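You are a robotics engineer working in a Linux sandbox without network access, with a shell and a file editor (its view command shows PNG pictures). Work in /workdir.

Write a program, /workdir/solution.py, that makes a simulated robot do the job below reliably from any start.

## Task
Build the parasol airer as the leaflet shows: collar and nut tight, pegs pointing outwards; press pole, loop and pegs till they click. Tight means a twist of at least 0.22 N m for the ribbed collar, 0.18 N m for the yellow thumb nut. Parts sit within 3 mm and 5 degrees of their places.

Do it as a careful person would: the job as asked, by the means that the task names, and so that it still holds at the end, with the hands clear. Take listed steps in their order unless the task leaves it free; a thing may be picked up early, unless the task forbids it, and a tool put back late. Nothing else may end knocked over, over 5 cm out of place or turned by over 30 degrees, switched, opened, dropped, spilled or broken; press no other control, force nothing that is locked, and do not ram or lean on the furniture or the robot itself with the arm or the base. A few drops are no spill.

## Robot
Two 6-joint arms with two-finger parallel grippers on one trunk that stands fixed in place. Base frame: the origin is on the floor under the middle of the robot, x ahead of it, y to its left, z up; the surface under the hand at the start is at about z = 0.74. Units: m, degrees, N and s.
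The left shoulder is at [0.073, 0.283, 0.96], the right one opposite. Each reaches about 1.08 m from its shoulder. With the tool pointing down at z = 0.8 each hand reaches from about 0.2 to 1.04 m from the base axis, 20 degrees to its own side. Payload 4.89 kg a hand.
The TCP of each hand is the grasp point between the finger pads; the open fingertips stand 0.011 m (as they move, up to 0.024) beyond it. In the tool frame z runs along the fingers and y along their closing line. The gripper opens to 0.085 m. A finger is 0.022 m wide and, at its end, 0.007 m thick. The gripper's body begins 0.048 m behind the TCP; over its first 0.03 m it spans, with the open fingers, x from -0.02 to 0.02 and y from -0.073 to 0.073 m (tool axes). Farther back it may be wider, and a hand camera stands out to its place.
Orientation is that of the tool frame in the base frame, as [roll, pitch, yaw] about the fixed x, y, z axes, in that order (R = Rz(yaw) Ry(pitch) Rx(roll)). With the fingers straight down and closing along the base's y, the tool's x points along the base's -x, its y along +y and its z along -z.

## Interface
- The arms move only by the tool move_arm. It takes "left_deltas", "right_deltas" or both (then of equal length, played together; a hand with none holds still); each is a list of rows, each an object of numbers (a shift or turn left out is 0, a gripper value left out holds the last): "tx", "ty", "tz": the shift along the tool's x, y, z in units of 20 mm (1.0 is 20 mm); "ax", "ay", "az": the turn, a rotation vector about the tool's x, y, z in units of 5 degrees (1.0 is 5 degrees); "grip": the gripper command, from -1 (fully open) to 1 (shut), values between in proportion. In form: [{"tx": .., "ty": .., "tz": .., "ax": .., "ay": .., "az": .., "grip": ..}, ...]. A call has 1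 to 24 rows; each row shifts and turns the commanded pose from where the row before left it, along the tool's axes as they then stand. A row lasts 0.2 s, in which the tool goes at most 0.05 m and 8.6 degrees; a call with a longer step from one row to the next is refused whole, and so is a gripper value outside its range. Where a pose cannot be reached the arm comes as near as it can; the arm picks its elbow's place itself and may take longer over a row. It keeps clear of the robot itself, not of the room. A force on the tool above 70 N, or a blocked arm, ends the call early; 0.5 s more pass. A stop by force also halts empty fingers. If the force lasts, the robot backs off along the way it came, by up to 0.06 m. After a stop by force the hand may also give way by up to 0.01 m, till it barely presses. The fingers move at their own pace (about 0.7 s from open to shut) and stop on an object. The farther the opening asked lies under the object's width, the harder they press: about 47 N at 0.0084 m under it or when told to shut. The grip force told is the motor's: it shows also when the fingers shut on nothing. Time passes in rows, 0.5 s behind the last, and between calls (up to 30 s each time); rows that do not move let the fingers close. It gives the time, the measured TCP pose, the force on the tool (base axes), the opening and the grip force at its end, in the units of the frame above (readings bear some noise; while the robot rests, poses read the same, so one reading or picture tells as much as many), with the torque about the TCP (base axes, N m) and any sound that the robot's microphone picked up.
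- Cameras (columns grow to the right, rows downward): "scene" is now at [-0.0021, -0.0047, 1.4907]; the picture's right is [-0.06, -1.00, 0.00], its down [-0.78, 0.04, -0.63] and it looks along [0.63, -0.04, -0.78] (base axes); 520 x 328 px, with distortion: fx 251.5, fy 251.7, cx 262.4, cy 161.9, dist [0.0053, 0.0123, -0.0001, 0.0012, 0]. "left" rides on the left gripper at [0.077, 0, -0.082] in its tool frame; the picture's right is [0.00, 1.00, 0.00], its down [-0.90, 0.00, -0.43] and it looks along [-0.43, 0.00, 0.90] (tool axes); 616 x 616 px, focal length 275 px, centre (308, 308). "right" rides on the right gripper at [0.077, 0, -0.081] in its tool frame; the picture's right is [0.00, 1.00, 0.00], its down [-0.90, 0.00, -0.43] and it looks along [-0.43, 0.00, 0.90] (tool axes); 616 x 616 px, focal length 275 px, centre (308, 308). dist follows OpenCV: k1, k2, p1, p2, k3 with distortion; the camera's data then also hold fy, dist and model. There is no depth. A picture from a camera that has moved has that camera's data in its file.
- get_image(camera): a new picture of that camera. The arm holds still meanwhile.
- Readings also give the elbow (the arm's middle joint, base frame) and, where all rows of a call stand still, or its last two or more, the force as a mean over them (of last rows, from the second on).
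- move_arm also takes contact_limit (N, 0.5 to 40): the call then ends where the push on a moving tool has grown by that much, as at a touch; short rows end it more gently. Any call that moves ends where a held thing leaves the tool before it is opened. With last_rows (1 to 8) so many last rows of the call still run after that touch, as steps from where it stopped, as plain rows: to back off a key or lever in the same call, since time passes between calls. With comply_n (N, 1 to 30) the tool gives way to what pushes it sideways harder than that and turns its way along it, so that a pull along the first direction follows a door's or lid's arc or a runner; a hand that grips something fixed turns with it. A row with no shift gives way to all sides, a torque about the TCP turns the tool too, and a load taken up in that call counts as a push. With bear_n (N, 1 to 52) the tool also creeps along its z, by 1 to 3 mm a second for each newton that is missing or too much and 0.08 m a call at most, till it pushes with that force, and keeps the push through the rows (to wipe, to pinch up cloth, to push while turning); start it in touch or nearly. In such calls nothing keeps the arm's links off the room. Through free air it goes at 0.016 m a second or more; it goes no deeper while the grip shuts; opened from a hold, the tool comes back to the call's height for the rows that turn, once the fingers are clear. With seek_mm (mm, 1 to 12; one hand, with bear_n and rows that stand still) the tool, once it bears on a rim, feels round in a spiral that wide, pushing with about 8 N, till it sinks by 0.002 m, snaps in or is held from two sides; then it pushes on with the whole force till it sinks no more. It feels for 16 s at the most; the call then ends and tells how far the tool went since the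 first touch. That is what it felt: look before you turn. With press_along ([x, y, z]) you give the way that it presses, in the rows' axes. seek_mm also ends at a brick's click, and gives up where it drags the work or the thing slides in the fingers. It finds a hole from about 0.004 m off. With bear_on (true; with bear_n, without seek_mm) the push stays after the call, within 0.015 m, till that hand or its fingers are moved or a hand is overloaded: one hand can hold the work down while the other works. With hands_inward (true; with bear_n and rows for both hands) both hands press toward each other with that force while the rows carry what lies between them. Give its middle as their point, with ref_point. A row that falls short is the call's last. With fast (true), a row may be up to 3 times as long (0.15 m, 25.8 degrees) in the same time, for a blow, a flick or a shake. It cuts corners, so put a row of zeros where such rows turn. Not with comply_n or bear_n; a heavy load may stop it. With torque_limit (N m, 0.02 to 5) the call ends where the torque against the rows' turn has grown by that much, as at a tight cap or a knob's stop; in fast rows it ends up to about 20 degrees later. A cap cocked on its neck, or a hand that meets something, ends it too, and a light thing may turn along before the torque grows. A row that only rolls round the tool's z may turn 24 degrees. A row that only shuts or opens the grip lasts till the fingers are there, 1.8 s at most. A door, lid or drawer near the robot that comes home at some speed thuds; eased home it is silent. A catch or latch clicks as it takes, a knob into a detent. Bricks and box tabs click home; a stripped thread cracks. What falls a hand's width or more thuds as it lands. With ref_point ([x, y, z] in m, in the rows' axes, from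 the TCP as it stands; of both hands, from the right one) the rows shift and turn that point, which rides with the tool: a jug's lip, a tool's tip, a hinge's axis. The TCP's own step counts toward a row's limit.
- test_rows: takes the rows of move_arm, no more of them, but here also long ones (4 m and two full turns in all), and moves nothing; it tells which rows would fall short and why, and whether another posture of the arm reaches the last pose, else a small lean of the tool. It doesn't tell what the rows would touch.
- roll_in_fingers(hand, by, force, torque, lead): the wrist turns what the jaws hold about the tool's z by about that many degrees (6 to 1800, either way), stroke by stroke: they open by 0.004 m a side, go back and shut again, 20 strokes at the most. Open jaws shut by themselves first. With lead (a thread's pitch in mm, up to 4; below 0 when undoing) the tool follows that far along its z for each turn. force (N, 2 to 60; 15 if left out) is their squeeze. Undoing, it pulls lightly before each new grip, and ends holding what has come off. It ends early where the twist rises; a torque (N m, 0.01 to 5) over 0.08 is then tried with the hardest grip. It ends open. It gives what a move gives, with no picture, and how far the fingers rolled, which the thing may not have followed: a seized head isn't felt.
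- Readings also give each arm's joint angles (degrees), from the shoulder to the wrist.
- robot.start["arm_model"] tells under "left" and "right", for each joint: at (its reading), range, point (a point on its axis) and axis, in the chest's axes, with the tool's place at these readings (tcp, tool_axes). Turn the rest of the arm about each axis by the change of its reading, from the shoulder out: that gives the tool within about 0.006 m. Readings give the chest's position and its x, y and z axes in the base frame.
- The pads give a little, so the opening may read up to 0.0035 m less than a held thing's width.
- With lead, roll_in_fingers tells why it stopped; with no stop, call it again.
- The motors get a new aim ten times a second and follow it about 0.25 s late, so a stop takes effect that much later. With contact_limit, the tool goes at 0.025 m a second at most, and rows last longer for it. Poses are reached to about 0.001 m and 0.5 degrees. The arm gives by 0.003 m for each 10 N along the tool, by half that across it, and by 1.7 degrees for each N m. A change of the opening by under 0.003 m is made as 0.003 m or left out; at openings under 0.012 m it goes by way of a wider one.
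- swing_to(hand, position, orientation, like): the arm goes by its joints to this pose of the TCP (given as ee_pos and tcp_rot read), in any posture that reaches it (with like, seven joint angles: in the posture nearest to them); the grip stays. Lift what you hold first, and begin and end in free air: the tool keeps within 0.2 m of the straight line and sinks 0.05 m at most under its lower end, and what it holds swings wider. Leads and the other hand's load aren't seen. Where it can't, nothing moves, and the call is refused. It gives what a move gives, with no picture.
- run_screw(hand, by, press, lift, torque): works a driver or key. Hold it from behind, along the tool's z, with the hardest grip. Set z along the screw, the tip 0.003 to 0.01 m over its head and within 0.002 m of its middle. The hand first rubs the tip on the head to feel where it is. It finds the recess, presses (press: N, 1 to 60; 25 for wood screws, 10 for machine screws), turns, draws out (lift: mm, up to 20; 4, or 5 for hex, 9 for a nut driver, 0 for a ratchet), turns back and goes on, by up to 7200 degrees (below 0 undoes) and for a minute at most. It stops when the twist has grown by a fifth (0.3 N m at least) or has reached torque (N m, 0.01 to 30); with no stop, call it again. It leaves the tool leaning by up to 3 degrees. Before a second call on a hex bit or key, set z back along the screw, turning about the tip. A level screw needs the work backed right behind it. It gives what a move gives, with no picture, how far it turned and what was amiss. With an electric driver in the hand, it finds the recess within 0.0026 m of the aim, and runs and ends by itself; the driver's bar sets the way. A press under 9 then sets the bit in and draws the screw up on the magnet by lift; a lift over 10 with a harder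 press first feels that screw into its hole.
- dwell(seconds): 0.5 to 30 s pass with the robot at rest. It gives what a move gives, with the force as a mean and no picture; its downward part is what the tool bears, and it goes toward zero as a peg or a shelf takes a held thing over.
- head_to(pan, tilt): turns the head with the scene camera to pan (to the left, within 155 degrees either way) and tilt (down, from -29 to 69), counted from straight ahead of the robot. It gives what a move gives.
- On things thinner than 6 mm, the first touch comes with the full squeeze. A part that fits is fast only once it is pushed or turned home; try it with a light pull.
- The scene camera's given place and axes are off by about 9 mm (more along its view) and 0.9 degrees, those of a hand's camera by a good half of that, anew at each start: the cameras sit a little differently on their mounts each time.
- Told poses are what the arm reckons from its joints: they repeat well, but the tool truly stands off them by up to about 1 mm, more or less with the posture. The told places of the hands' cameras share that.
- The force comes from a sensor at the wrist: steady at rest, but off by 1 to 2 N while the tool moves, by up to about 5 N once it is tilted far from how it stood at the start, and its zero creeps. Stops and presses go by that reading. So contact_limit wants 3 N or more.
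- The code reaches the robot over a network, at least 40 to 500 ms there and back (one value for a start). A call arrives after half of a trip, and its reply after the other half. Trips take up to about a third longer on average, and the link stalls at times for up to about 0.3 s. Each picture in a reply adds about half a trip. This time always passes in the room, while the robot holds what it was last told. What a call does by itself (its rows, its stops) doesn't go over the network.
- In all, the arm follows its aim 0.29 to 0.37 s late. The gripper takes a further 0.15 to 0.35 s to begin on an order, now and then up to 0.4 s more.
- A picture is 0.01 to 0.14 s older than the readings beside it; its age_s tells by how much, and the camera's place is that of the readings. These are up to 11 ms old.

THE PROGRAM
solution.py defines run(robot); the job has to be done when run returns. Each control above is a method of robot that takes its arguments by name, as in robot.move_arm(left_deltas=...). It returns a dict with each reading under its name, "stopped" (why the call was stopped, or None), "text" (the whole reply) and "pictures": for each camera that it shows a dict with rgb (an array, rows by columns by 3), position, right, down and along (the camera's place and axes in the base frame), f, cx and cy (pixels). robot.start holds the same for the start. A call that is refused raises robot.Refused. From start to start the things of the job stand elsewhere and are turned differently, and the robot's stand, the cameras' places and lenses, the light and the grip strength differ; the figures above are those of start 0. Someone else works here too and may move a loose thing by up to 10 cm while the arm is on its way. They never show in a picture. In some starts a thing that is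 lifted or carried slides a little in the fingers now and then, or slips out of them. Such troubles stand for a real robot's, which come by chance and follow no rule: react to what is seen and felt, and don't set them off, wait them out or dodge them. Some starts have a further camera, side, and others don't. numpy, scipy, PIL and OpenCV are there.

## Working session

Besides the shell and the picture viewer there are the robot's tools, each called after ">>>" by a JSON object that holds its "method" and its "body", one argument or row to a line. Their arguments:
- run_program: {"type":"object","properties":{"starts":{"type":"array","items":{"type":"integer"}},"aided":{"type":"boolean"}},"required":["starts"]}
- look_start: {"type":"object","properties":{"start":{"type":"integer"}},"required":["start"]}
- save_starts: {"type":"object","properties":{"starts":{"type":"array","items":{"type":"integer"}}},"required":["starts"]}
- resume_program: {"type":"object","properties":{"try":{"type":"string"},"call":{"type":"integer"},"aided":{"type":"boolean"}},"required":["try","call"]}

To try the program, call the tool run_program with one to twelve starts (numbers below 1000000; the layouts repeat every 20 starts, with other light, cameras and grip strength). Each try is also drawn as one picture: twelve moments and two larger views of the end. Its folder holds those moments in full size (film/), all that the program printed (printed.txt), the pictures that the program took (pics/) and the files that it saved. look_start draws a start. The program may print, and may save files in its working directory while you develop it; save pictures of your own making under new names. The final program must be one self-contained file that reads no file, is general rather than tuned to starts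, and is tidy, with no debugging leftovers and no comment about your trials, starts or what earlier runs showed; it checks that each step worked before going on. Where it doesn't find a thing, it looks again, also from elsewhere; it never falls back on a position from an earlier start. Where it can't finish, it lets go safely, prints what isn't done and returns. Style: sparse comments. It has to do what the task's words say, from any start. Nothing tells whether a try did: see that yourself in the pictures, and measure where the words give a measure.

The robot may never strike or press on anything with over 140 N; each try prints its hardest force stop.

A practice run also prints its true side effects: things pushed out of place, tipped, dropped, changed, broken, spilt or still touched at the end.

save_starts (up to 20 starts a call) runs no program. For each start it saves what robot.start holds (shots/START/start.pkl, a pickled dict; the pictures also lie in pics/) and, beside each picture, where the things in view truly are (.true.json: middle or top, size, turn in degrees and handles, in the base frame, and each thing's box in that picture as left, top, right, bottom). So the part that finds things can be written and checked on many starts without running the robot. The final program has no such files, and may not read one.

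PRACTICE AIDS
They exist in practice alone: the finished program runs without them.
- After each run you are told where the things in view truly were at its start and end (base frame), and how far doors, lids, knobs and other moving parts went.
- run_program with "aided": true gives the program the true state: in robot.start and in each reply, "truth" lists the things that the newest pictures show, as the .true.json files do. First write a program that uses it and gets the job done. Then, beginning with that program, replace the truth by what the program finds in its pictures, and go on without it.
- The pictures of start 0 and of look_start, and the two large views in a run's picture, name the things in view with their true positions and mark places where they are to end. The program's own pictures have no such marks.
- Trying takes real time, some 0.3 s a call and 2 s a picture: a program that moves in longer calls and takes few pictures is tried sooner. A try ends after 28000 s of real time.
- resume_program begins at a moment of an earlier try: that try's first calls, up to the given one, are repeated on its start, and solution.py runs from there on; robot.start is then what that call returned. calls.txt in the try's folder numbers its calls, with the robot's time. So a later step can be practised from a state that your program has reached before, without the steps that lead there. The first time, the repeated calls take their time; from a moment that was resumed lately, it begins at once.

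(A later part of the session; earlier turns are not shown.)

```bash
cd /workdir/dev; cat m1_geom.py m2_shape.py m3_parts.py
```

```text
"""Builds the parasol airer: finds each part with the hand cameras, regrips it if need be, fits it and checks it."""
import contextlib
import itertools

import cv2
import numpy as np
from scipy import ndimage
from scipy.spatial import ConvexHull, cKDTree
from scipy.spatial.transform import Rotation

MM = 0.001
X, Y, Z = np.eye(3)


# ---------------------------------------------------------------- poses (4 x 4 matrices)

def unit(v):
    v = np.asarray(v, float)
    return v / np.maximum(norm(v), 1e-12)[..., None]


def norm(v):
    return np.sqrt(np.square(v).sum(-1))


def cross(a, b):
    return np.array([a[1] * b[2] - a[2] * b[1], a[2] * b[0] - a[0] * b[2], a[0] * b[1] - a[1] * b[0]])


def frame(R=None, p=(0, 0, 0)):
    T = np.eye(4)
    if R is not None:
        T[:3, :3] = R
    T[:3, 3] = p
    return T


def shift(*p):
    return frame(None, np.ravel(p))


def rotvec(v):
    return cv2.Rodrigues(np.asarray(v, float))[0]


def turn(axis, degrees):
    return frame(rotvec(unit(axis) * np.radians(degrees)))


def inv(T):
    return frame(T[:3, :3].T, -T[:3, :3].T @ T[:3, 3])


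def apply(T, P):
    return np.asarray(P) @ T[:3, :3].T + T[:3, 3]


def log_rot(R):
    return Rotation.from_matrix(R[:3, :3]).as_rotvec()


def angle(a, b):
    return np.degrees(np.arccos(np.clip(np.sum(unit(a) * unit(b), -1), -1, 1)))


def apart(A, B):
    return norm(A[:3, 3] - B[:3, 3]), np.degrees(norm(log_rot(A[:3, :3].T @ B[:3, :3])))


def wrap(degrees, period=360):
    return (degrees + period / 2) % period - period / 2


def heading(v):
    return np.degrees(np.arctan2(v[1], v[0]))


def swing(a, b):
    """The shortest rotation that takes direction a to direction b."""
    axis = np.cross(unit(a), unit(b))
    return rotvec(unit(axis) * np.arctan2(norm(axis), unit(a) @ unit(b)))


def axes(z, y, p=(0, 0, 0)):
    z = unit(z)
    x = unit(np.cross(y, z))
    return frame(np.column_stack([x, np.cross(z, x), z]), p)


def pointing_down(p, yaw=0.0, lean=0.0):
    return shift(p) @ turn(Z, yaw) @ turn(Y, 180 - lean)


def about(T, point):
    return shift(point) @ T @ shift(-np.asarray(point))


# ---------------------------------------------------------------- the arms

class Kinematics:
    """Closed-form posture of one arm, elbow up, from the lengths in the robot's arm model."""

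    def __init__(self, model, chest):
        P = np.array(model['point'])
        across = np.array(model['axis'][1])
        flat = P - np.outer(P @ across, across)
        self.shoulder = P[0] + chest
        self.offset = (P[5] - P[0]) @ across
        self.upper, self.fore = norm(flat[3] - flat[1]), norm(flat[4] - flat[3])
        self.wrist = abs((P[6] - P[5]) @ np.array(model['axis'][5]))
        self.hand = abs((np.array(model['tcp']) - P[5]) @ np.array(model['axis'][6]))

    def solve(self, T):
        """Link points, wrist roll, wrist bend and wrist pitch at tool pose T; None if out of reach."""
        z = T[:3, 2]
        w = T[:3, 3] - self.hand * z
        d = w - self.shoulder
        r = np.hypot(d[0], d[1])
        if r < abs(self.offset) + 0.05:
            return None
        h = np.arctan2(d[1], d[0]) - np.arcsin(self.offset / r)
        ahead, across = np.array([np.cos(h), np.sin(h), 0]), np.array([-np.sin(h), np.cos(h), 0])
        u = unit(cross(z, across))
        p5 = w - self.wrist * u
        a, b = (p5 - self.shoulder) @ ahead, p5[2] - self.shoulder[2]
        reach = np.hypot(a, b)
        if not 0.17 < reach < self.upper + self.fore - 0.012:
            return None
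        rise = np.arctan2(b, a) + np.arccos((self.upper ** 2 + reach ** 2 - self.fore ** 2) / (2 * self.upper * reach))
        elbow = self.shoulder + self.upper * (np.cos(rise) * ahead + np.sin(rise) * Z)
        roll = np.degrees(np.arctan2(T[:3, 1] @ -u, T[:3, 1] @ cross(u, z)))
        return dict(elbow=elbow, p4=p5 - self.offset * across, p5=p5, w=w, roll=roll, bend=angle(z, across),
                    pitch=np.degrees(np.arctan2(u[2], u @ ahead)))

    def posture(self, T):
        """As solve, but None also near the ends of the wrist's ranges."""
        q = self.solve(T)
        return q if q and abs(q['roll']) < 168 and 20 < q['bend'] < 160 and abs(q['pitch']) < 115 else None

    def between(self, A, B):
        """The straight way from A to B as a function of its share, with its length and turn; the wrist rolls within its range."""
        tip = log_rot(swing(A[:3, 2], B[:3, 2]))
        spin = heading(((rotvec(tip) @ A[:3, :3]).T @ B[:3, :3])[:, 0])
        qa, qb = self.solve(A), self.solve(B)
        if qa and qb:
            spin += 360 * np.round((qa['roll'] - qb['roll'] - spin) / 360)

        def pose(s):
            return frame(rotvec(tip * s) @ A[:3, :3] @ rotvec(Z * np.radians(spin * s)), A[:3, 3] + s * (B[:3, 3] - A[:3, 3]))
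        return pose, norm(B[:3, 3] - A[:3, 3]), np.hypot(np.degrees(norm(tip)), spin)


def eased(steps):
    """Shares of a way that is so many full steps long, with a soft start and a softer end."""
    for n in itertools.count(1):
        k = np.arange(n)
        pace = np.minimum(np.minimum(0.45 * (k + 1), 0.12 * (n - k) ** 1.6), 1)
        if pace.sum() >= steps:
            return np.cumsum(pace) / pace.sum()


def rows_along(T, poses):
    rows = []
    for P in poses:
        D = inv(T) @ P
        rows.append(dict(zip(('tx', 'ty', 'tz', 'ax', 'ay', 'az'),
                             map(float, [*D[:3, 3] / 0.02, *np.degrees(log_rot(D)) / 5]))))
        T = P
    return rows
from m1_geom import *


# ---------------------------------------------------------------- shapes

def circle(r, n, phase=0.0):
    a = np.radians(phase) + 2 * np.pi * np.arange(n) / n
    return np.reshape(r, (-1, 1)) * np.column_stack([np.cos(a), np.sin(a)])


def hexagon(across_flats):
    return circle(across_flats / 3 ** 0.5, 6, 30)


def oblong(x0, x1, y0, y1):
    return np.array([[x0, y0], [x1, y0], [x1, y1], [x0, y1]], float)


def lifted(xy, z):
    return np.column_stack([xy, np.full(len(xy), z)])


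class Shape:
    """A union of convex solids, with samples of the edges that a camera sees on it. Built in mm, kept in m."""
    SIDES = 12

    def __init__(self, spacing=2.0, shrink=0.4):
        self.spacing, self.shrink = spacing, shrink * MM
        self.corners, self.planes = [], []
        self.edges, self.rounds, self.skin = [np.zeros((0, 13))], [np.zeros((0, 7))], [np.zeros((0, 6))]

    def outline(self, poly, z, up, T=np.eye(4), hole=False):
        for a, b in zip(poly, np.roll(poly, -1, 0)):
            out = unit([b[1] - a[1], a[0] - b[0], 0]) * (-1 if hole else 1)
            self.edge([*a, z], [*b, z], up * Z, out, T, hole)
        return self

    def edge(self, a, b, n1, n2, T, hole=False):
        a, b = apply(T, [a, b])
        n = max(1, round(norm(b - a) / self.spacing))
        P = a + np.outer((np.arange(n) + 0.5) / n, b - a)
        self.edges.append(np.column_stack([P * MM, np.tile([*unit(b - a), *T[:3, :3] @ n1, *T[:3, :3] @ n2, hole], (n, 1))]))

    def rim(self, r, z, up, T=np.eye(4), hole=False):
        n = max(12, round(6.3 * r / self.spacing))
        return self.outline(circle(r / np.cos(np.pi / n), n), z, up, T, hole)

    def solid(self, poly, z0, z1, T=np.eye(4)):
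        along = unit(np.roll(poly, -1, 0) - poly)
        N = np.vstack([lifted(along @ [[0, -1], [1, 0]], 0), Z, -Z]) @ T[:3, :3].T
        on = apply(T, np.vstack([lifted(poly, z0), [*poly[0], z1], [*poly[0], z0]])) * MM
        planes = np.column_stack([N, -np.sum(N * on, 1)])
        self.planes.append(planes[np.arange(self.SIDES + 2) % len(planes)])
        self.corners.append(apply(T, np.vstack([lifted(poly, z0), lifted(poly, z1)])) * MM)

        def ticks(a, b):
            return np.linspace(a, b, int(np.max(np.abs(b - a)) / self.spacing) + 2)
        for a, b, n in zip(poly, np.roll(poly, -1, 0), N):
            P = np.vstack([lifted(ticks(a, b)[:-1], z) for z in ticks(z0, z1)])
            self.skin.append(np.column_stack([apply(T, P) * MM, np.tile(n, (len(P), 1))]))
        grid = np.stack(np.meshgrid(*map(ticks, poly.min(0), poly.max(0))), -1).reshape(-1, 2)
        for z, n in ((z1, N[-2]), (z0, N[-1])):
            P = apply(T, lifted(grid, z)) * MM
            P = P[(P @ planes[:, :3].T + planes[:, 3]).max(1) < 1e-6]
            self.skin.append(np.column_stack([P, np.tile(n, (len(P), 1))]))
        return self

    def prism(self, poly, z0, z1, T=np.eye(4)):
        poly = np.array(poly, float)
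        poly = poly[ConvexHull(poly).vertices]
        N = lifted(unit(np.roll(poly, -1, 0) - poly) @ [[0, -1], [1, 0]], 0)
        for p, n1, n2 in zip(poly, np.roll(N, 1, 0), N):
            self.edge([*p, z0], [*p, z1], n1, n2, T)
        return self.solid(poly, z0, z1, T).outline(poly, z1, 1, T).outline(poly, z0, -1, T)

    def box(self, x0, x1, y0, y1, z0, z1, T=np.eye(4)):
        return self.prism(oblong(x0, x1, y0, y1), z0, z1, T)

    def flank(self, r, z0, z1, T=np.eye(4)):
        n = max(1, round((z1 - z0) / self.spacing))
        P = apply(T, np.outer(z0 + (z1 - z0) * (np.arange(n) + 0.5) / n, Z))
        self.rounds.append(np.column_stack([P * MM, np.tile([*T[:3, 2], r * MM], (n, 1))]))
        return self

    def rod(self, r, z0, z1, T=np.eye(4)):
        return self.solid(circle(r, self.SIDES), z0, z1, T).flank(r, z0, z1, T).rim(r, z1, 1, T).rim(r, z0, -1, T)

    def wall(self, r0, r1, z0, z1, n=12):
        inner, outer = circle(r0 / np.cos(np.pi / n), n), circle(r1, n)
        for k in range(n):
            self.solid(np.array([inner[k - 1], outer[k - 1], outer[k], inner[k]]), z0, z1)
        return self.rim(r0, z1, 1, hole=True).rim(r0, z0, -1, hole=True)

    def tube(self, r0, r1, z0, z1, n=12):
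        return self.wall(r0, r1, z0, z1, n).flank(r1, z0, z1).rim(r1, z1, 1).rim(r1, z0, -1)

    def done(self):
        self.planes = np.array(self.planes)
        self.centres = np.array([c.mean(0) for c in self.corners])
        self.radii = np.array([norm(c - c.mean(0)).max() for c in self.corners])
        self.edges, self.rounds, self.skin = map(np.vstack, (self.edges, self.rounds, self.skin))
        P, n1, n2 = self.edges[:, :3], self.edges[:, 6:9], self.edges[:, 9:12]
        bare = [self.distance(P + 0.6 * MM * a - 0.3 * MM * b) > 0 for a, b in ((n1, n2), (n2, n1))]
        self.edges = self.edges[np.where(self.edges[:, 12] > 0, bare[0] | bare[1], bare[0] & bare[1]), :12]
        self.skin = self.skin[self.distance(self.skin[:, :3] + 0.5 * MM * self.skin[:, 3:]) > 0]
        self.points = self.skin[:, :3]
        corners = np.vstack(self.corners)
        self.hull = corners[ConvexHull(corners).vertices]
        self.middle = (corners.min(0) + corners.max(0)) / 2
        self.radius = norm(corners - self.middle).max()
        return self

    def distance(self, P):
        """Signed distance of points from the shape; outside it is never too large."""
        flat = self.planes.reshape(-1, 4).astype(np.float32)
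        d = flat[:, :3] @ P.T.astype(np.float32) + flat[:, 3:]
        return d.reshape(*self.planes.shape[:2], -1).max(1).min(0)

    def hides(self, P, eye, shrink=0.4 * MM):
        """Whether the shape lies between each point and the eye (all in the shape's frame)."""
        hidden = np.zeros(len(P), bool)
        if not len(P):
            return hidden
        ray = P - eye
        to = self.centres - eye
        off = np.sum(to ** 2, 1)[:, None] - np.maximum(to @ unit(ray).T, 0) ** 2
        k, i = np.nonzero(off < self.radii[:, None] ** 2)
        planes = self.planes[k]
        start = (self.planes[..., :3] @ eye + self.planes[..., 3] + shrink)[k]
        rate = np.einsum('nsj,nj->ns', planes[..., :3], ray[i])
        t = -start / np.where(np.abs(rate) < 1e-12, 1e-12, rate)
        enter = np.where(rate <= -1e-12, t, 0).max(1)
        leave = np.where(rate > -1e-12, t, 1).min(1)
        hidden[i[enter < np.minimum(leave, 1)]] = True
        return hidden

    def contour(self, eye):
        """Edge points that face the eye, their directions, and the way out of the shape at those on its outline."""
        P, t, n1, n2 = np.split(self.edges, 4, 1)
        look = unit(eye - P)
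        f1, f2 = np.sum(n1 * look, 1), np.sum(n2 * look, 1)
        rim = (f1 > 0) != (f2 > 0)
        keep = rim | ((np.minimum(f1, f2) > 0.15) & (np.sum(n1 * n2, 1) < 0.7))
        c, axis, r = self.rounds[:, :3], self.rounds[:, 3:6], self.rounds[:, 6:]
        to = eye - c - np.sum((eye - c) * axis, 1, keepdims=True) * axis
        s = np.minimum(r / np.maximum(norm(to)[:, None], 1e-9), 1)
        side = np.cross(axis, unit(to)) * np.sqrt(1 - s * s)
        out = np.vstack([unit(to) * s + side, unit(to) * s - side])
        return (np.vstack([P[keep], np.tile(c, (2, 1)) + np.tile(r, (2, 1)) * out]), np.vstack([t[keep], axis, axis]),
                np.vstack([((n1 + n2) * rim[:, None])[keep], out]))
from m2_shape import *


# ---------------------------------------------------------------- the kit (mm; z is up when a part is fitted)

SIDEWAYS = frame(np.column_stack([Y, Z, X]))


def knob(r_hole, r, height, spacing):
    return Shape(spacing).tube(r_hole, r, 0, height).done()


def make_hub():
    s = Shape(1.8).rod(28.7, 0, 22.2).outline(hexagon(16.6), 22.2, 1, hole=True).outline(hexagon(16.6), 0, -1, hole=True)
    for k in range(6):
        s.outline(oblong(13.8, 24.7, -3.8, 3.8), 22.2, 1, turn(Z, 60 * k), hole=True)
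    return s.done()


def make_nut():
    s = Shape(1.5).prism(circle(14.4, 10), 0, 14.2).rim(4.6, 14.2, 1, hole=True).rim(4.6, 0, -1, hole=True)
    for k in range(10):
        s.prism([*circle(14.4, 10)[:2], circle(15.8, 10, 18)[0]], 0, 14.2, turn(Z, 36 * k))
    return s.done()


def make_loop():
    s = Shape(1.5).rod(8.7, 0, 15).rim(4.6, 0, -1, hole=True)
    for k in range(16):
        T = shift(0, 0, 29.5) @ turn(Y, 22.5 * k) @ shift(14.4, 0, 0)
        s.solid(circle(2.9, 8), -3.2, 3.2, T).flank(2.9, -2.4, 2.4, T)
    return s.done()


def make_arm():
    tip = shift(108, 0, 0)
    s = Shape().box(-5, 108, -5, 5, 0, 11.5).rod(7, 0, 11.5, tip).rod(3, 11.5, 21, tip)
    return s.prism([(-5, 0), (5, 0), (5, -15.5), (3.6, -17), (-3.6, -17), (-5, -15.5)], -3.5, 3.5, turn(X, 90)).done()


def make_peg():
    s = Shape().rod(6.8, 0, 12).rim(3.2, 12, 1, hole=True).rim(3.2, 0, -1, hole=True)
    s.box(4, 22.5, -3.9, 3.9, 2.8, 12).box(18.8, 21.2, -1.2, 1.2, -33, 2.8)
    for side in (1, -1):
        for leg in ([(15, -5.8), (12.4, -5.3), (0.5, -42), (7.2, -36)],
                    [(0.5, -42), (7.2, -36), (7.2, -52.4), (2.7, -63), (0.5, -63)]):
            s.prism(np.array(leg) * [side, 1], 13.7, 26.3, SIDEWAYS)
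    return s.done()


def make_racks():
    """What is fixed on the board, about the middle of the foot."""
    s = Shape(3)
    for x in (-30.8, -9, 67.6):
        s.box(x, x + 10, 162, 371.4, 0, 18.8)
    s.box(-105.7, -93.8, 145.4, 384, 62, 71.2).box(-105.7, -93.8, 145.4, 153, 0, 62).box(-105.7, -93.8, 376.4, 384, 0, 62)
    for k in range(6):
        s.rod(2.9, 71.2, 83.6, shift(-99.7, 169.6 + 38 * k, 0))
    for y, x in itertools.product((-14, 66), (-187, -152)):
        s.solid(oblong(x, x + 9, y, y + 10), 0, 20)
    s.rod(2.8, 0, 10, shift(-75, -168, 0))
    s.rod(25, 0, 10, shift(-100, -345, 0)).rod(20, 10, 14, shift(-100, -345, 0))
    s.rod(15, 0, 7.5, shift(-168, -250, 0)).rod(3.2, 7.5, 15, shift(-168, -250, 0))
    return s.done()


SHAPES = dict(
    foot=Shape(2).rod(73.6, 0, 17).rod(20.4, 17, 47.4).outline(hexagon(16), 47.4, 1, turn(Z, 30), hole=True).done(),
    dish=Shape(3).tube(67.6, 71.2, 0, 19, 24).wall(21.6, 68.5, 0, 4).done(),
    gasket=knob(21.6, 28.7, 4.7, 2),
    collar=knob(21.6, 28.7, 15.8, 2),
    pole=Shape(2.5).prism(hexagon(16), 0, 160).rod(13.2, 130.3, 136.3).rod(3.6, 160, 205.3).done(),
    hub=make_hub(),
    arm=make_arm(),
    disc=Shape().rod(28.5, 0, 8.8).rim(4.5, 8.8, 1, hole=True).rim(4.5, 0, -1, hole=True).done(),
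    nut=make_nut(),
    loop=make_loop(),
    peg=make_peg(),
    racks=make_racks(),
    leaflet=Shape(5).box(0, 3, -210, 210, 0, 310, turn(Y, 28.5)).solid(oblong(0, 130, -210, 210), 0, 2).done(),
    board=Shape(6).box(-203.4, 123.6, -388.3, 388.3, -9, 0).done(),
)
BOARD_EDGE = Shape(3).outline(oblong(-203.4, 123.6, -388.3, 388.3), 0, 1).edges
BOARD_EDGE = np.vstack(BOARD_EDGE)[:, :3]


# ---------------------------------------------------------------- the gripper

OPEN = 0.085
GRIPPERS = {}


def fingertip(gap):
    """How far the fingertips stand beyond the tool point at this opening."""
    return np.sqrt(0.0575 ** 2 - (0.037 - (0.0854 - gap) / 2) ** 2) - 0.033


def gripper(gap):
    key = round(gap / MM)
    if key not in GRIPPERS:
        g, tip = key / 2, fingertip(key * MM) / MM
        crank = np.arcsin(37 / 57.5) - np.arcsin((g - 5.7) / 57.5) - 0.13
        y, z = 30.6 + 31.8 * np.cos(crank), -83 + 31.8 * np.sin(crank)
        s = Shape(5, -0.8)
        for side in (1, -1):
            for half, poly in ((11, oblong(g, g + 6.6, tip - 37.5, tip)),
                               (9.5, [(g + 6, tip - 5), (g + 11.5, tip - 6), (g + 13.5, tip - 38), (g + 6, tip - 38)]),
                               (16, [(g + 1, tip - 38), (g + 14, tip - 37), (g + 28, tip - 47), (g + 28, tip - 55), (g, tip - 48)]),
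                               (20, [(g, tip - 46), (g + 29, tip - 50), (y + 8, z + 3), (y + 5, z - 7), (6, -80)])):
                s.prism(np.array(poly) * [side, 1], -half, half, SIDEWAYS)
        s.prism([(-18, -48), (18, -48), (41, -80), (41, -104), (-41, -104), (-41, -80)], -20, 20, SIDEWAYS)
        s.rod(41, -170, -100).box(-62, -30, -22, 22, -130, -84)
        GRIPPERS[key] = s.done()
    return GRIPPERS[key]


def pad_edges(gap):
    """The edges that a hand's own camera sees on its open finger pads."""
    s, g = Shape(0.7).solid(oblong(-1, 1, -1, 1), -1, 1), gap / MM / 2
    for a, b in (((-10.65, g, -22), (-10.65, g, 6)), ((-7, g, 12.1), (7, g, 12.1)), ((11, g + 1.5, 8.9), (11, g + 5.5, 8.9)),
                 ((11, g + 1.45, -22), (11, g + 1.45, 7)), ((11, g + 2, -25.05), (11, g + 5.5, -25.05))):
        for side in (1, -1):
            s.edge(np.array(a) * [1, side, 1], np.array(b) * [1, side, 1], X, -X, np.eye(4))
    return s.done()


CAMERA_HOUSING = Shape(6).box(35, 104, -23, 23, -125, -70).done()
```

```bash
cd /workdir/dev; cat m4_see.py
```

```text
from m3_parts import *


# ---------------------------------------------------------------- pictures

class Thing:
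    """A shape at a pose; its riders are things that move with it, in its own axes."""

    def __init__(self, kind, pose, shape=None, riders=()):
        self.kind, self.pose, self.shape, self.riders = kind, pose, shape or SHAPES[kind], riders
        self.support = self.seen = self.merit = 0.0
        self.grasps, self.covered, self.home = None, {}, True

    @property
    def middle(self):
        return apply(self.pose, self.shape.middle)

    def at(self, pose):
        return Thing(self.kind, pose, self.shape, self.riders)

    def carrying(self, things):
        return Thing(self.kind, self.pose, self.shape, [t.at(inv(self.pose) @ t.pose) for t in things if t is not self])

    def distance(self, P):
        return self.shape.distance(apply(inv(self.pose), P))


def ramp(v, low, high):
    return np.clip((v - low) / (high - low), 0, 1)


def camera_axes(picture):
    u, _, vt = np.linalg.svd(np.column_stack([picture['right'], picture['down'], picture['along']]))
    return u @ vt


class View:
    """A picture, the pose that it was taken from, and the robot's own parts that stood in it."""

    def __init__(self, picture, pose, blockers=()):
        self.rgb, self.f = np.ascontiguousarray(picture['rgb']), picture['f']
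        self.centre = np.array([picture['cx'], picture['cy']]) - 0.5
        self.pose, self.blockers = pose, list(blockers)
        self.maps, self.grey = {}, None

    @property
    def eye(self):
        return self.pose[:3, 3]

    def project(self, P):
        q = (P - self.eye) @ self.pose[:3, :3]
        return q[..., :2] / np.maximum(q[..., 2:], 0.005) * self.f + self.centre

    def rays(self, uv):
        return unit(lifted((uv - self.centre) / self.f, 1)) @ self.pose[:3, :3].T

    def shows(self, P, blockers=()):
        uv = self.project(P)
        seen = np.all((uv > 4) & (uv < np.array(self.rgb.shape[1::-1]) - 5), 1) & ((P - self.eye) @ self.pose[:3, 2] > 0.03)
        if not seen.any():
            return seen
        middle = P[seen].mean(0)
        spread, ray = norm(P[seen] - middle).max(), middle - self.eye
        for thing in [*self.blockers, *blockers]:
            to = thing.middle - self.eye
            if norm(to - np.clip(to @ ray / (ray @ ray), 0, 1) * ray) < thing.shape.radius + spread:
                back = inv(thing.pose)
                seen[seen] = ~thing.shape.hides(apply(back, P[seen]), apply(back, self.eye), thing.shape.shrink)
        return seen

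    def covered(self, things, grow=1):
        mask = np.zeros(self.rgb.shape[:2], np.uint8)
        for thing in things:
            for corners in thing.shape.corners:
                P = apply(thing.pose, corners)
                if np.max((P - self.eye) @ self.pose[:3, 2]) > 0.01:
                    cv2.fillConvexPoly(mask, cv2.convexHull(np.int32(np.clip(self.project(P), -9000, 9000) + 0.5)), 1)
        return cv2.dilate(mask, np.ones((2 * grow + 1,) * 2, np.uint8)) > 0

    def onto(self, image, z, x0, y0, size, cell, border=0):
        """The image as it falls on a level plane; rows run along x, columns along y."""
        R = self.pose[:3, :3].T
        K = np.array([[self.f, 0, self.centre[0]], [0, self.f, self.centre[1]], [0, 0, 1]])
        H = K @ np.column_stack([R[:, 1] * cell, R[:, 0] * cell, R @ ([x0, y0, z] - self.eye)])
        return cv2.warpPerspective(image, H, size[::-1], flags=cv2.INTER_LINEAR | cv2.WARP_INVERSE_MAP, borderValue=border)


def sample(image, uv):
    uv = uv.astype(np.float32)
    return cv2.remap(image, uv[..., 0], uv[..., 1], cv2.INTER_LINEAR, borderMode=cv2.BORDER_REPLICATE).astype(np.float32)


# ---------------------------------------------------------------- fitting shapes to edges

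STEP = 0.7


def probe(view, thing, blockers, spread, pivot, limit, near=np.inf):
    """Edge strength across the thing's outline in a view, and how each sample moves with the thing's pose."""
    eye = apply(inv(thing.pose), view.eye)
    P, along, out = thing.shape.contour(eye)
    keep = np.flatnonzero(norm(apply(thing.pose, P) - pivot) < near)
    keep = keep[view.shows(apply(thing.pose, P[keep]), blockers)]
    stride = len(keep) // (2 * limit) + 1
    keep = keep[::stride]
    keep = keep[~thing.shape.hides(P[keep], eye)]
    R = thing.pose[:3, :3].T
    P, along, out = apply(thing.pose, P[keep]), along[keep] @ R, out[keep] @ R
    uv = view.project(P)
    d = view.project(P + 1e-4 * along) - uv
    depth = (P - view.eye) @ view.pose[:3, 2]
    weight = np.minimum(norm(d) * depth / (1e-4 * view.f), 1) * np.where(norm(out) > 0, 1, 0.4) * stride
    d = unit(d)
    n = d @ [[0, 1], [-1, 0]]
    n *= np.where(np.sum((view.project(P + 1e-4 * out) - uv) * n, 1) < 0, -1, 1)[:, None]
    G = np.column_stack([n * view.f, -np.sum(n * (uv - view.centre), 1)]) @ view.pose[:3, :3].T / depth[:, None]
    J = np.column_stack([G, np.cross(P - pivot, G)]) @ spread
    return view, uv, n, d, J, weight, norm(out) > 0


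def edge_peaks(probed, half, colour):
    view, uv, n, d, _, _, outline = probed
    line = uv[:, None] + n[:, None] * (STEP * np.arange(-half - 2, half + 3))[:, None]
    a, b, c = (sample(view.rgb, line + k * d[:, None]) for k in (-1.2, 0, 1.2))
    mean = (a + b + c) / 3
    across = norm(mean[:, 2:] - mean[:, :-2])
    lo, mid, hi = across[:, :-2], across[:, 1:-1], across[:, 2:]
    clean = np.maximum(mid - 0.6 * norm(c - a)[:, 2:-2] - 3, 0)
    strength = clean / (clean + 14) * ((mid > lo) & (mid >= hi))
    if colour:
        inside = sample(colour_map(view, colour), line[:, 2:-2] - 1.6 * n[:, None]) / 255
        strength *= np.where(outline[:, None], 0.3 + 0.7 * inside, 1)
    place = STEP * (np.arange(-half, half + 1) + 0.5 * np.clip((lo - hi) / np.minimum(lo - 2 * mid + hi, -1e-6), -1, 1))
    return strength, place


def slack(mm, degrees, basis=np.eye(4)):
    """A pose's uncertainty: shifts and turns, each one number or three along the axes of basis."""
    return np.kron(np.eye(2), basis[:3, :3]) * np.r_[np.ones(3) * mm * MM, np.radians(np.ones(3) * degrees)]


def displaced(v, pivot):
    return shift(v[:3]) @ about(frame(rotvec(v[3:])), pivot)


def fit(views, thing, spread, blockers=(), colour=None, pivot=None, searches=2, limit=250, near=np.inf):
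    """The thing, moved within its uncertainty until its edges (those near the pivot) lie on those in the views."""
    pivot = thing.middle if pivot is None else pivot
    random = np.random.default_rng(0)
    x, width = np.zeros(6), np.ones(6)
    for stage in range(searches + 2):
        pose = displaced(spread @ x, pivot) @ thing.pose
        group = [thing.at(pose)] + [t.at(pose @ t.pose) for t in thing.riders]
        probes = [probe(view, t, [*blockers, *(o for o in group if o is not t)], spread, pivot + spread[:3] @ x, limit, near)
                  for view in views for t in group if norm(t.middle - pivot) < near + t.shape.radius]
        probes = [p for p in probes if len(p[1]) > 3]
        if not probes:
            return thing.at(thing.pose)
        J, weight = (np.concatenate([p[k] for p in probes]) for k in (4, 5))
        doubt = np.sqrt(np.mean(np.sum((J * width) ** 2, 1)))
        half = int(np.clip(2.6 * doubt / STEP, 5, 60)) if stage < searches else 4
        strength, place = map(np.vstack, zip(*(edge_peaks(p, half, colour) for p in probes)))
        if stage < searches:
            few = slice(None, None, len(J) // 300 + 1)
            x, width = x + shake(strength[few], J[few] / STEP, weight[few], x, width, random), width * 0.4
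        else:
            dx = np.zeros(6)
            for scale in (1.4, 0.9, 0.6):
                miss = place - (J @ dx)[:, None]
                best = np.arange(len(J)), np.argmax(strength / (1 + (miss / scale) ** 2), 1)
                w = weight * strength[best] / (1 + (miss[best] / scale) ** 2) ** 2 * min(1, 150 / weight.sum())
                dx += np.linalg.solve(J.T @ (J * w[:, None]) + np.eye(6), J.T @ (w * miss[best]) - x - dx)
            x = x + dx
    found = thing.at(displaced(spread @ x, pivot) @ thing.pose)
    found.seen = weight.sum()
    found.support = np.sum(weight * strength[best] * np.exp(-0.5 * (miss[best] / 0.8) ** 2)) / found.seen
    return found


def best_fit(views, thing, spread, blockers=(), pivot=None, **options):
    """As fit, but also from starts well off to all sides; those have to fit clearly better."""
    pivot = thing.middle if pivot is None else pivot
    best = fit(views, thing, 0.5 * spread, blockers, pivot=pivot, **options)
    worth = best.support + 0.02
    for x in np.vstack([np.zeros(6), 2 * np.eye(6), -2 * np.eye(6)]):
        start = thing.at(displaced(spread @ x, pivot) @ thing.pose)
        if not x.any() or norm(apply(start.pose, thing.shape.hull) - apply(thing.pose, thing.shape.hull)).max() > 1.5 * MM:
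            found = fit(views, start, spread, blockers, pivot=pivot, **options)
            if found.support * min(1, found.seen / max(0.7 * best.seen, 1)) > worth:
                best, worth = found, found.support
    return best


def shake(strength, J, weight, x, width, random):
    """A random search for the small change of pose that puts most samples on edges."""
    half = strength.shape[1] // 2
    mean, cov = np.zeros(6), np.diag(width)
    start = np.arange(len(J))[:, None] * strength.shape[1]
    for _ in range(5):
        blur = np.clip(0.7 * np.sqrt(np.mean(np.sum((J @ cov) ** 2, 1))), 1.5, 6)
        span = np.arange(-int(blur), int(blur) + 1)
        soft = ndimage.grey_dilation(strength, structure=-0.8 * (span[None] / blur) ** 2) * weight[:, None]
        tries = mean + np.vstack([np.zeros(6), random.standard_normal((250, 6)) @ cov.T])
        at = np.clip(J @ tries.T + half + 0.5, 0, 2 * half).astype(int)
        score = soft.ravel()[start + at].sum(0) / weight.sum() - 0.003 * np.sum((tries + x) ** 2, 1)
        order = np.argsort(-score)[:16]
        mean = tries[order[:4]].mean(0)
        cov = np.linalg.cholesky(np.cov(tries[order].T) + 0.08 * cov @ cov.T)
    return tries[order[0]]


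def place_on_fingers(picture, mount, pads):
    """The camera's mount, shifted so that the finger pads lie where the picture shows them."""
    view = View(picture, mount)
    tries = [fit([view], pads.at(shift(k * 8 * MM * mount[:3, 2])), slack((4, 4, 5), 0.01, mount), searches=3) for k in (-1, 0, 1)]
    return inv(max(tries, key=lambda t: t.support).pose) @ mount


def calibrate(views, own, pads, fixtures):
    """The change of a camera's mount and the move of the fixtures that make all its views agree; own is in tool axes."""
    poses, centre = [v.pose for v in (own, *views)], fixtures[0].pose[:3, 3]
    x, prior = np.zeros(10), np.eye(10) * 0.01 ** -2
    for scale in (4, 3, 2, 1.5, 1, 1, 0.7, 0.7, None):
        change, move = frame(rotvec(x[3:6]), x[:3]), shift(x[6:9]) @ about(frame(rotvec(Z * x[9])), centre)
        for view, pose in zip((own, *views), poses):
            view.pose = pose @ change
        if scale is None:
            return change, move
        H, g, things = prior.copy(), -prior @ x, [t.at(move @ t.pose) for t in fixtures]
        for view, thing in [(own, pads), *itertools.product(views, things)]:
            fixed = view is not own
            probed = probe(view, thing, [t for t in things if fixed and t is not thing], np.eye(6), view.eye, 600)
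            if len(probed[1]) > 3:
                strength, place = edge_peaks(probed, int(3 * scale) + 3, None)
                best = np.arange(len(place)), np.argmax(strength / (1 + (place / scale) ** 2), 1)
                w = probed[5] * strength[best] / (1 + (place[best] / scale) ** 2) ** 2 * (1 if fixed else 12)
                (G, spin), R = np.split(probed[4], 2, 1), view.pose[:3, :3]
                J = np.column_stack([-G @ R, -spin @ R, G * fixed, (spin + np.cross(view.eye - centre, G))[:, 2] * fixed])
                H, g = H + J.T @ (J * w[:, None]), g + J.T @ (w * place[best])
        x += np.linalg.solve(H, g)


# ---------------------------------------------------------------- colours

def grey_of(view, board):
    """The colour of the grey board in this picture."""
    P = apply(board.pose, board.shape.points[board.shape.skin[:, 5] > 0.9])
    P = P[view.shows(P)]
    if len(P) > 200:
        pixels = sample(view.rgb, view.project(P)[None])[0]
        level = pixels.mean(1)
        pixels = pixels[(np.ptp(pixels, axis=1) < 0.45 * level) & (level > 60) & (level < 225) & (pixels[:, 0] < 1.15 * pixels[:, 2])]
        if len(pixels) > 100:
            return np.median(pixels, 0)
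    return np.array([150.0, 152.0, 160.0])


def colour_map(view, colour):
    """How surely each pixel has this colour, from 0 to 255."""
    if colour not in view.maps:
        raw = cv2.GaussianBlur(view.rgb, (0, 0), 0.6).astype(np.float32)
        gain = np.float32(1 / view.grey)
        clipped = ramp(raw.min(2, keepdims=True), 215, 250)
        r, g, b = cv2.split(raw * (gain * (1 - clipped) + gain.mean() * clipped))
        level = (r + g + b) / 3
        scale = np.maximum(level, 0.45)
        pink = ramp(((r + b) / 2 - g) / scale, 0.015, 0.06) * ramp((r - g) / scale, 0.02, 0.08) * ramp(level, 0.2, 0.3)
        pale = ramp(-np.abs((r - b) / scale - 0.06), -0.24, -0.15) * (1 - pink)
        if colour == 'pink':
            sure = pink
        elif colour == 'blue':
            sure = ramp((b - r) / scale, 0.13, 0.25) * ramp((g - r) / scale, 0.05, 0.15)
        elif colour == 'yellow':
            sure = ramp((g - b) / scale - np.maximum(r - g, 0) / scale, 0.22, 0.4)
        elif colour == 'black':
            sure = ramp(-level, -0.5, -0.35)
        elif colour == 'white':
            ground = cv2.blur(cv2.morphologyEx(cv2.blur(level, (3, 3)), cv2.MORPH_OPEN, np.ones((27, 27), np.uint8)), (9, 9))
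            sure = pale * ramp(level / np.clip(ground, 0.62, 1.1), 1.1, 1.3)
        else:
            ground = cv2.medianBlur(np.uint8(np.clip(level * 100, 0, 255)), 61) / np.float32(100)
            sure = pale * ramp(np.abs(level / np.maximum(ground, 0.5) - 1), 0.08, 0.25)
        view.maps[colour] = np.uint8(255 * sure)
    return view.maps[colour]
```

```bash
cd /workdir/dev; cat m5_find.py
```

```text
from m4_see import *


# ---------------------------------------------------------------- finding loose parts

COLOURS = dict(dish='blue', hub='blue', disc='blue', gasket='black', collar='white', loop='white', arm='white',
               nut='yellow', peg='pink', pole='metal')
TINTS = ('blue', 'yellow', 'pink')
ROUND = ('dish', 'gasket', 'collar', 'hub', 'disc', 'nut')


class Volume:
    """How well the views agree that each cell of a box has a colour; -1 where something known fills it."""
    CELL = 2 * MM

    def __init__(self, views, colour, low, high, known, floor):
        self.low, size = low, tuple(np.ceil((high - low) / self.CELL).astype(int))
        images = []
        for view in views:
            yes = colour_map(view, colour)
            unsure = colour_map(view, 'white' if colour in TINTS else 'pink')
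            image = np.dstack([yes, 255 - np.maximum(yes, np.uint8(0.8 * unsure))])
            image[view.covered([*view.blockers, *known])] = 0
            images.append(image)
        self.value = np.zeros(size, np.float32)
        for k in range(size[2]):
            yes, no = sum(view.onto(image, low[2] + k * self.CELL, *low[:2], size[:2], self.CELL).astype(np.float32)
                          for view, image in zip(views, images)).transpose(2, 0, 1) / 255
            self.value[..., k] = (yes + 0.25) / (yes + 3 * no + 0.7)
        self.value[..., low[2] + self.CELL * np.arange(size[2]) < floor - 2 * MM] = -1
        for thing in known:
            skin = thing.shape.skin
            P = np.vstack([skin[:, :3] - depth * MM * skin[:, 3:] for depth in (2, 4, 6)])
            self.value.flat[self.index(apply(thing.pose, P[thing.shape.distance(P) < -1.5 * MM]))] = -1
        self.value[[0, -1]] = self.value[:, [0, -1]] = self.value[..., -1] = 0

    def index(self, P):
        cells = ((P - np.float32(self.low)) / np.float32(self.CELL) + 0.5).astype(np.int32)
        return np.ravel_multi_index((cells[..., 0], cells[..., 1], cells[..., 2]), self.value.shape, mode='clip')

    def at(self, P):
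        return self.value.ravel()[self.index(P)]


def resting(shape):
    """The ways that a shape lies on a level top, as poses over the origin, and how likely each is."""
    hull, centre, faces = ConvexHull(shape.hull), shape.points.mean(0), {}
    for corners, plane in zip(shape.hull[hull.simplices], hull.equations):
        faces.setdefault(tuple(np.round(plane, 4)), []).append(corners)
    poses, odds = [], []
    for plane, triangles in faces.items():
        R = swing(plane[:3], -Z)
        base = ConvexHull(((np.vstack(triangles) - centre) @ R.T)[:, :2], qhull_options='QJ')
        if base.equations[:, 2].max() < 1.5 * MM:
            poses.append(frame(R, -R @ centre - Z * (np.dot(plane[:3], centre) + plane[3])))
            odds.append(base.volume)
    return np.array(poses), np.array(odds) / sum(odds)


def guesses(volume, kind, level, random, count):
    """Poses in which the part fills the coloured cells and has none about it, best first."""
    shape = SHAPES[kind]
    seeds = np.argwhere(volume.value > 0.72) * volume.CELL + volume.low
    if len(seeds) < 8:
        return []
    skin = np.float32(shape.skin[random.choice(len(shape.skin), 110, replace=False)])
    P, N = skin[:, :3] - np.float32(shape.middle), skin[:, 3:]
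    around = shape.distance(skin[:, :3] + 4.5 * MM * N) > 3 * MM
    both = np.vstack([P - np.float32(0.5 * MM) * N, (P + np.float32(4.5 * MM) * N)[around]])

    def score(R, p):
        up = R[:, 2] @ N.T
        value = volume.at(both @ R.transpose(0, 2, 1) + p[:, None])
        on, off = value[:, :len(P)], np.maximum(value[:, len(P):], 0)
        w = np.clip(up, 0, 1) ** 2 + (0.35 if COLOURS[kind] in TINTS else 0.01)
        sides = (up[:, around] > -0.5) * (1.3 - np.abs(up[:, around]))
        return (on * w).sum(1) / w.sum(1) - 0.6 * (off * sides).sum(1) / sides.sum(1) + 2 * np.minimum(on, 0).mean(1)

    n = 16000
    rests, odds = resting(shape)
    rest = rests[random.choice(len(rests), n, p=odds)]
    R = Rotation.from_rotvec(np.outer(random.uniform(-np.pi, np.pi, n), Z)).as_matrix() @ rest[:, :3, :3]
    R[:n // 4] = Rotation.random(n // 4, random).as_matrix()
    p = seeds[random.integers(len(seeds), size=n)] - np.einsum('nij,nj->ni', R, P[random.integers(len(P), size=n)])
    p[n // 2:, 2] = level + apply(np.eye(4), rest[n // 2:, :3, :3] @ shape.middle + rest[n // 2:, :3, 3])[:, 2]
    R, p = np.float32(R), np.float32(p)
    best = np.concatenate([score(R[k:k + 2000], p[k:k + 2000]) for k in range(0, n, 2000)])
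    for keep, step in ((2000, 4), (900, 3), (400, 2), (200, 1)):
        order = fairly(best, p)[:keep]
        R, p, best = R[order], p[order], best[order]
        for _ in range(14):
            some = random.random((keep, 6)) < 0.5
            change = random.standard_normal((keep, 6)) * some * step * MM
            spin = change[:, 3:] / np.maximum(np.sqrt(np.sum(P.var(0)) - P.var(0)), 8 * MM)
            R2, p2 = np.float32(R @ Rotation.from_rotvec(spin).as_matrix()), np.float32(p + change[:, :3])
            new = score(R2, p2)
            better = new > best
            R[better], p[better], best[better] = R2[better], p2[better], new[better]
    found = []
    for k in fairly(best, p):
        thing = Thing(kind, frame(Rotation.from_matrix(R[k]).as_matrix(), p[k]) @ shift(-shape.middle))
        thing.fill = best[k]
        if best[k] > 0.15 and len(found) < count and all(unlike(thing, other) > 2.2 * MM for other in found):
            found.append(thing)
    return found


def fairly(score, p):
    """An order by score in which a crowded place does not push the other places out."""
    order = np.argsort(-score)
    place = np.unique(np.floor(p[order, :2] / 0.03) @ [1, 1000], return_inverse=True)[1]
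    by_place = np.argsort(place, kind='stable')
    rank = np.empty(len(order))
    rank[by_place] = np.arange(len(order)) - np.searchsorted(place[by_place], place[by_place])
    return order[np.argsort(0.06 * np.log1p(rank) - score[order])]


def unlike(a, b):
    """How far a's outer corners lie from b's body, in the mean of the worse half."""
    gaps = np.maximum(b.distance(apply(a.pose, a.shape.points[::len(a.shape.points) // 60])), 0)
    return np.sort(gaps)[-15:].mean()


def overlap(a, b):
    if norm(a.middle - b.middle) > a.shape.radius + b.shape.radius:
        return 0
    skin = a.shape.skin[::len(a.shape.skin) // 200]
    return np.mean(b.distance(apply(a.pose, skin[:, :3] - 1.2 * MM * skin[:, 3:])) < -0.3 * MM)


def judge(views, thing, blockers):
    """Rates a fitted thing by its edges and by the colour of the faces that show."""
    skin = thing.shape.skin[::len(thing.shape.skin) // 120]
    P, N = apply(thing.pose, skin[:, :3]), skin[:, 3:] @ thing.pose[:3, :3].T
    colour, values = COLOURS[thing.kind], [np.zeros(1)]
    for view in views:
        seen = (np.sum(N * unit(view.eye - P), 1) > 0.25) & (N[:, 2] > (-1 if colour in TINTS else 0.5))
        seen[seen] = view.shows(P[seen] + MM * N[seen], [*blockers, thing])
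        if seen.any():
            uv = view.project(P[seen])[None]
            value = sample(colour_map(view, colour), uv)
            values.append(np.maximum(value, 0.6 * sample(colour_map(view, 'white'), uv) * (colour in TINTS))[0] / 255)
    thing.tint = 0.8 if colour == 'metal' else np.concatenate(values).mean()
    thing.merit = thing.support * thing.seen / (thing.seen + 25) * (0.35 + 0.65 * thing.tint)
    return thing


def settle(views, thing, blockers, mm=2.5, degrees=8, searches=2, limit=120):
    """A loose part fitted to the views from a rough pose."""
    size = np.ptp(thing.shape.hull, axis=0)
    turns = np.minimum(degrees, degrees * 0.05 / np.sqrt(size @ size - size ** 2))
    colour = COLOURS[thing.kind] if COLOURS[thing.kind] == 'pink' else None
    return judge(views, fit(views, thing, slack(mm, turns, thing.pose), blockers, colour, searches=searches, limit=limit), blockers)


def look_alikes(kind):
    """Changes of pose that leave a part's outline much as it is."""
    if kind == 'arm':
        return [about(turn(Z, end) @ turn(X, roll), (0.055, 0, 0.00575)) for end in (0, 180) for roll in (0, 90, 180, 270)]
    if kind == 'peg':
        return [about(turn(Z, roll), (0.02, 0, 0)) for roll in (0, 35, -35, 90, 180, 270)]
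    if kind == 'loop':
        return [about(turn(Y, spin), (0, 0, 0.0295)) for spin in range(0, 360, 40)]
    if kind == 'pole':
        return [about(turn(X, end), SHAPES[kind].middle) @ turn(Z, roll) for end in (0, 180) for roll in (0, 20, 40)]
    return [turn(Z, spin) for spin in dict(hub=(0, 20, 40), nut=(0, 12, 24)).get(kind, (0,))]


def polish(views, thing, others, level):
    """The best of a part's look-alike poses."""
    def worth(t):
        sunk = max(0, level - 10.5 * MM - apply(t.pose, t.shape.hull)[:, 2].min()) / MM
        return t.seen * (t.support - 0.15) * (0.35 + 0.65 * t.tint) * (1 - 0.02 * sunk - 3 * max([overlap(t, o) for o in others]))
    wide = (5, 1.2, 1.2) if thing.kind == 'arm' else 2
    for _ in range(2):
        tries = [settle(views, thing.at(thing.pose @ T), others, wide, 7, limit=400) for T in look_alikes(thing.kind)]
        thing = max(tries, key=worth)
        if thing is tries[0]:
            break
    return thing


def levelled(views, thing, others, level):
    """A round part that lies flat, set upright and exactly on what bears it."""
    tilt = angle(thing.pose[:3, 2], Z)
    if thing.kind not in ROUND or 10 < tilt < (181 if thing.kind == 'dish' else 170):
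        return thing
    bottom = thing.middle[2] - thing.shape.middle[2]
    tops = level + np.array([-9, 0, dict(gasket=10, disc=7.5).get(thing.kind, 0)]) * MM
    bottom = next((top for top in tops if abs(top - bottom) < 2.5 * MM), bottom)
    flat = thing.at(shift(*thing.middle[:2], bottom) @ turn(Z, heading(thing.pose[:3, 0])))
    return judge(views, fit(views, flat, slack((1, 1, 0.01), (0.01, 0.01, 4)), others), others)


def is_sure(thing):
    return thing.merit > dict(peg=0.37, pole=0.38, nut=0.4).get(thing.kind, 0.45)


def racked(kind, board):
    """The poses that the racks hold parts of a kind in."""
    places = dict(arm=[shift(-0.015, 0.177 + 0.037 * k, 0.0188) for k in range(6)],
                  peg=[shift(-0.0997, 0.1696 + 0.038 * k, 0.0714) @ turn(Z, 180) for k in range(6)],
                  pole=[shift(-0.165, 0.1, 0.02) @ turn(X, 90) @ turn(Z, 30)],
                  gasket=[shift(-0.1, -0.345, 0.01)], disc=[shift(-0.168, -0.25, 0.0075)])
    return [Thing(kind, board.pose @ T) for T in places.get(kind, [])]


def find(views, kind, count, low, high, known, board):
    """Up to count parts of a kind in the box from low to high."""
    random, found = np.random.default_rng(len(known)), []
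    level = board.pose[2, 3]
    for attempt in range(5):
        others, before = known + found, len(found)
        if attempt == 0:
            fits = [settle(views, t, others, 1, 3) for t in racked(kind, board) if np.all((low < t.middle) & (t.middle < high))]
            fits = [t for t in fits if t.merit > 0.3 and t.tint > 0.55]
        else:
            volume = Volume(views, COLOURS[kind], low, high, others, level - 9 * MM)
            fits = [settle(views, g, others) for g in guesses(volume, kind, level, random, 6 + 4 * (count - len(found)))]
        for thing in sorted(fits, key=lambda t: -t.merit):
            if thing.merit > 0.2 and len(found) < count and all(overlap(thing, t) < 0.12 for t in known + found):
                thing = polish(views, thing, known + found, level) if attempt else thing
                thing = levelled(views, thing, known + found, level)
                if thing.merit > 0.27 and all(overlap(thing, t) < 0.06 for t in known + found):
                    found.append(thing)
        if len(found) == count or (len(found) == before and attempt > 1):
            break
    return found


def find_board(view, level):
    """The board's rough pose from a wide picture: a grey oblong on the wooden top, with the white foot on it."""
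    cell, low, size = 5 * MM, (0.1, -0.9), (230, 360)
    r, g, b = cv2.split(view.onto(view.rgb, level, *low, size, cell).astype(np.float32))
    bright = (r + g + b) / 3 + 1
    wood = ramp((r - b) / bright, 0.15, 0.35)
    grey, white = (1 - wood) * ramp(bright, 40, 80), (1 - wood) * ramp(bright - cv2.blur(bright, (45, 45)), 10, 50)
    xy = lifted((np.indices((181, 181)).reshape(2, -1).T - 90) * cell, -4 * MM)
    best = (-np.inf, None)
    for yaw in range(-15, 16, 3):
        P = apply(turn(Z, -yaw), xy)
        out, far = SHAPES['board'].distance(P), norm(P[:, :2])
        total = 0
        for image, plus, minus in ((grey - wood, out < 0, (out > 0) & (out < 0.03)), (0.6 * white, far < 0.065, (far > 0.09) & (far < 0.11))):
            kernel = np.float32(plus / plus.sum() - minus / minus.sum()).reshape(181, 181)
            total = total + cv2.filter2D(image, -1, kernel, borderType=cv2.BORDER_CONSTANT)
        at = np.unravel_index(np.argmax(total), size)
        best = max(best, (total[at], shift(*np.array(at) * cell + low, level) @ turn(Z, yaw)), key=lambda pair: pair[0])
    return best


def find_leaflet(views, board, known):
    starts = [Thing('leaflet', board.pose @ shift(0.185, y, -0.008)) for y in np.linspace(-0.15, 0.15, 7)]
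    fits = [fit(views, t, slack((22, 22, 0.1), (0.01, 0.01, 6)), known, pivot=t.pose[:3, 3], searches=3, limit=80) for t in starts]
    best = max(fits, key=lambda t: t.support)
    return fit(views, best, slack((8, 8, 0.1), (0.01, 0.01, 2)), known, pivot=best.pose[:3, 3], limit=150)
```

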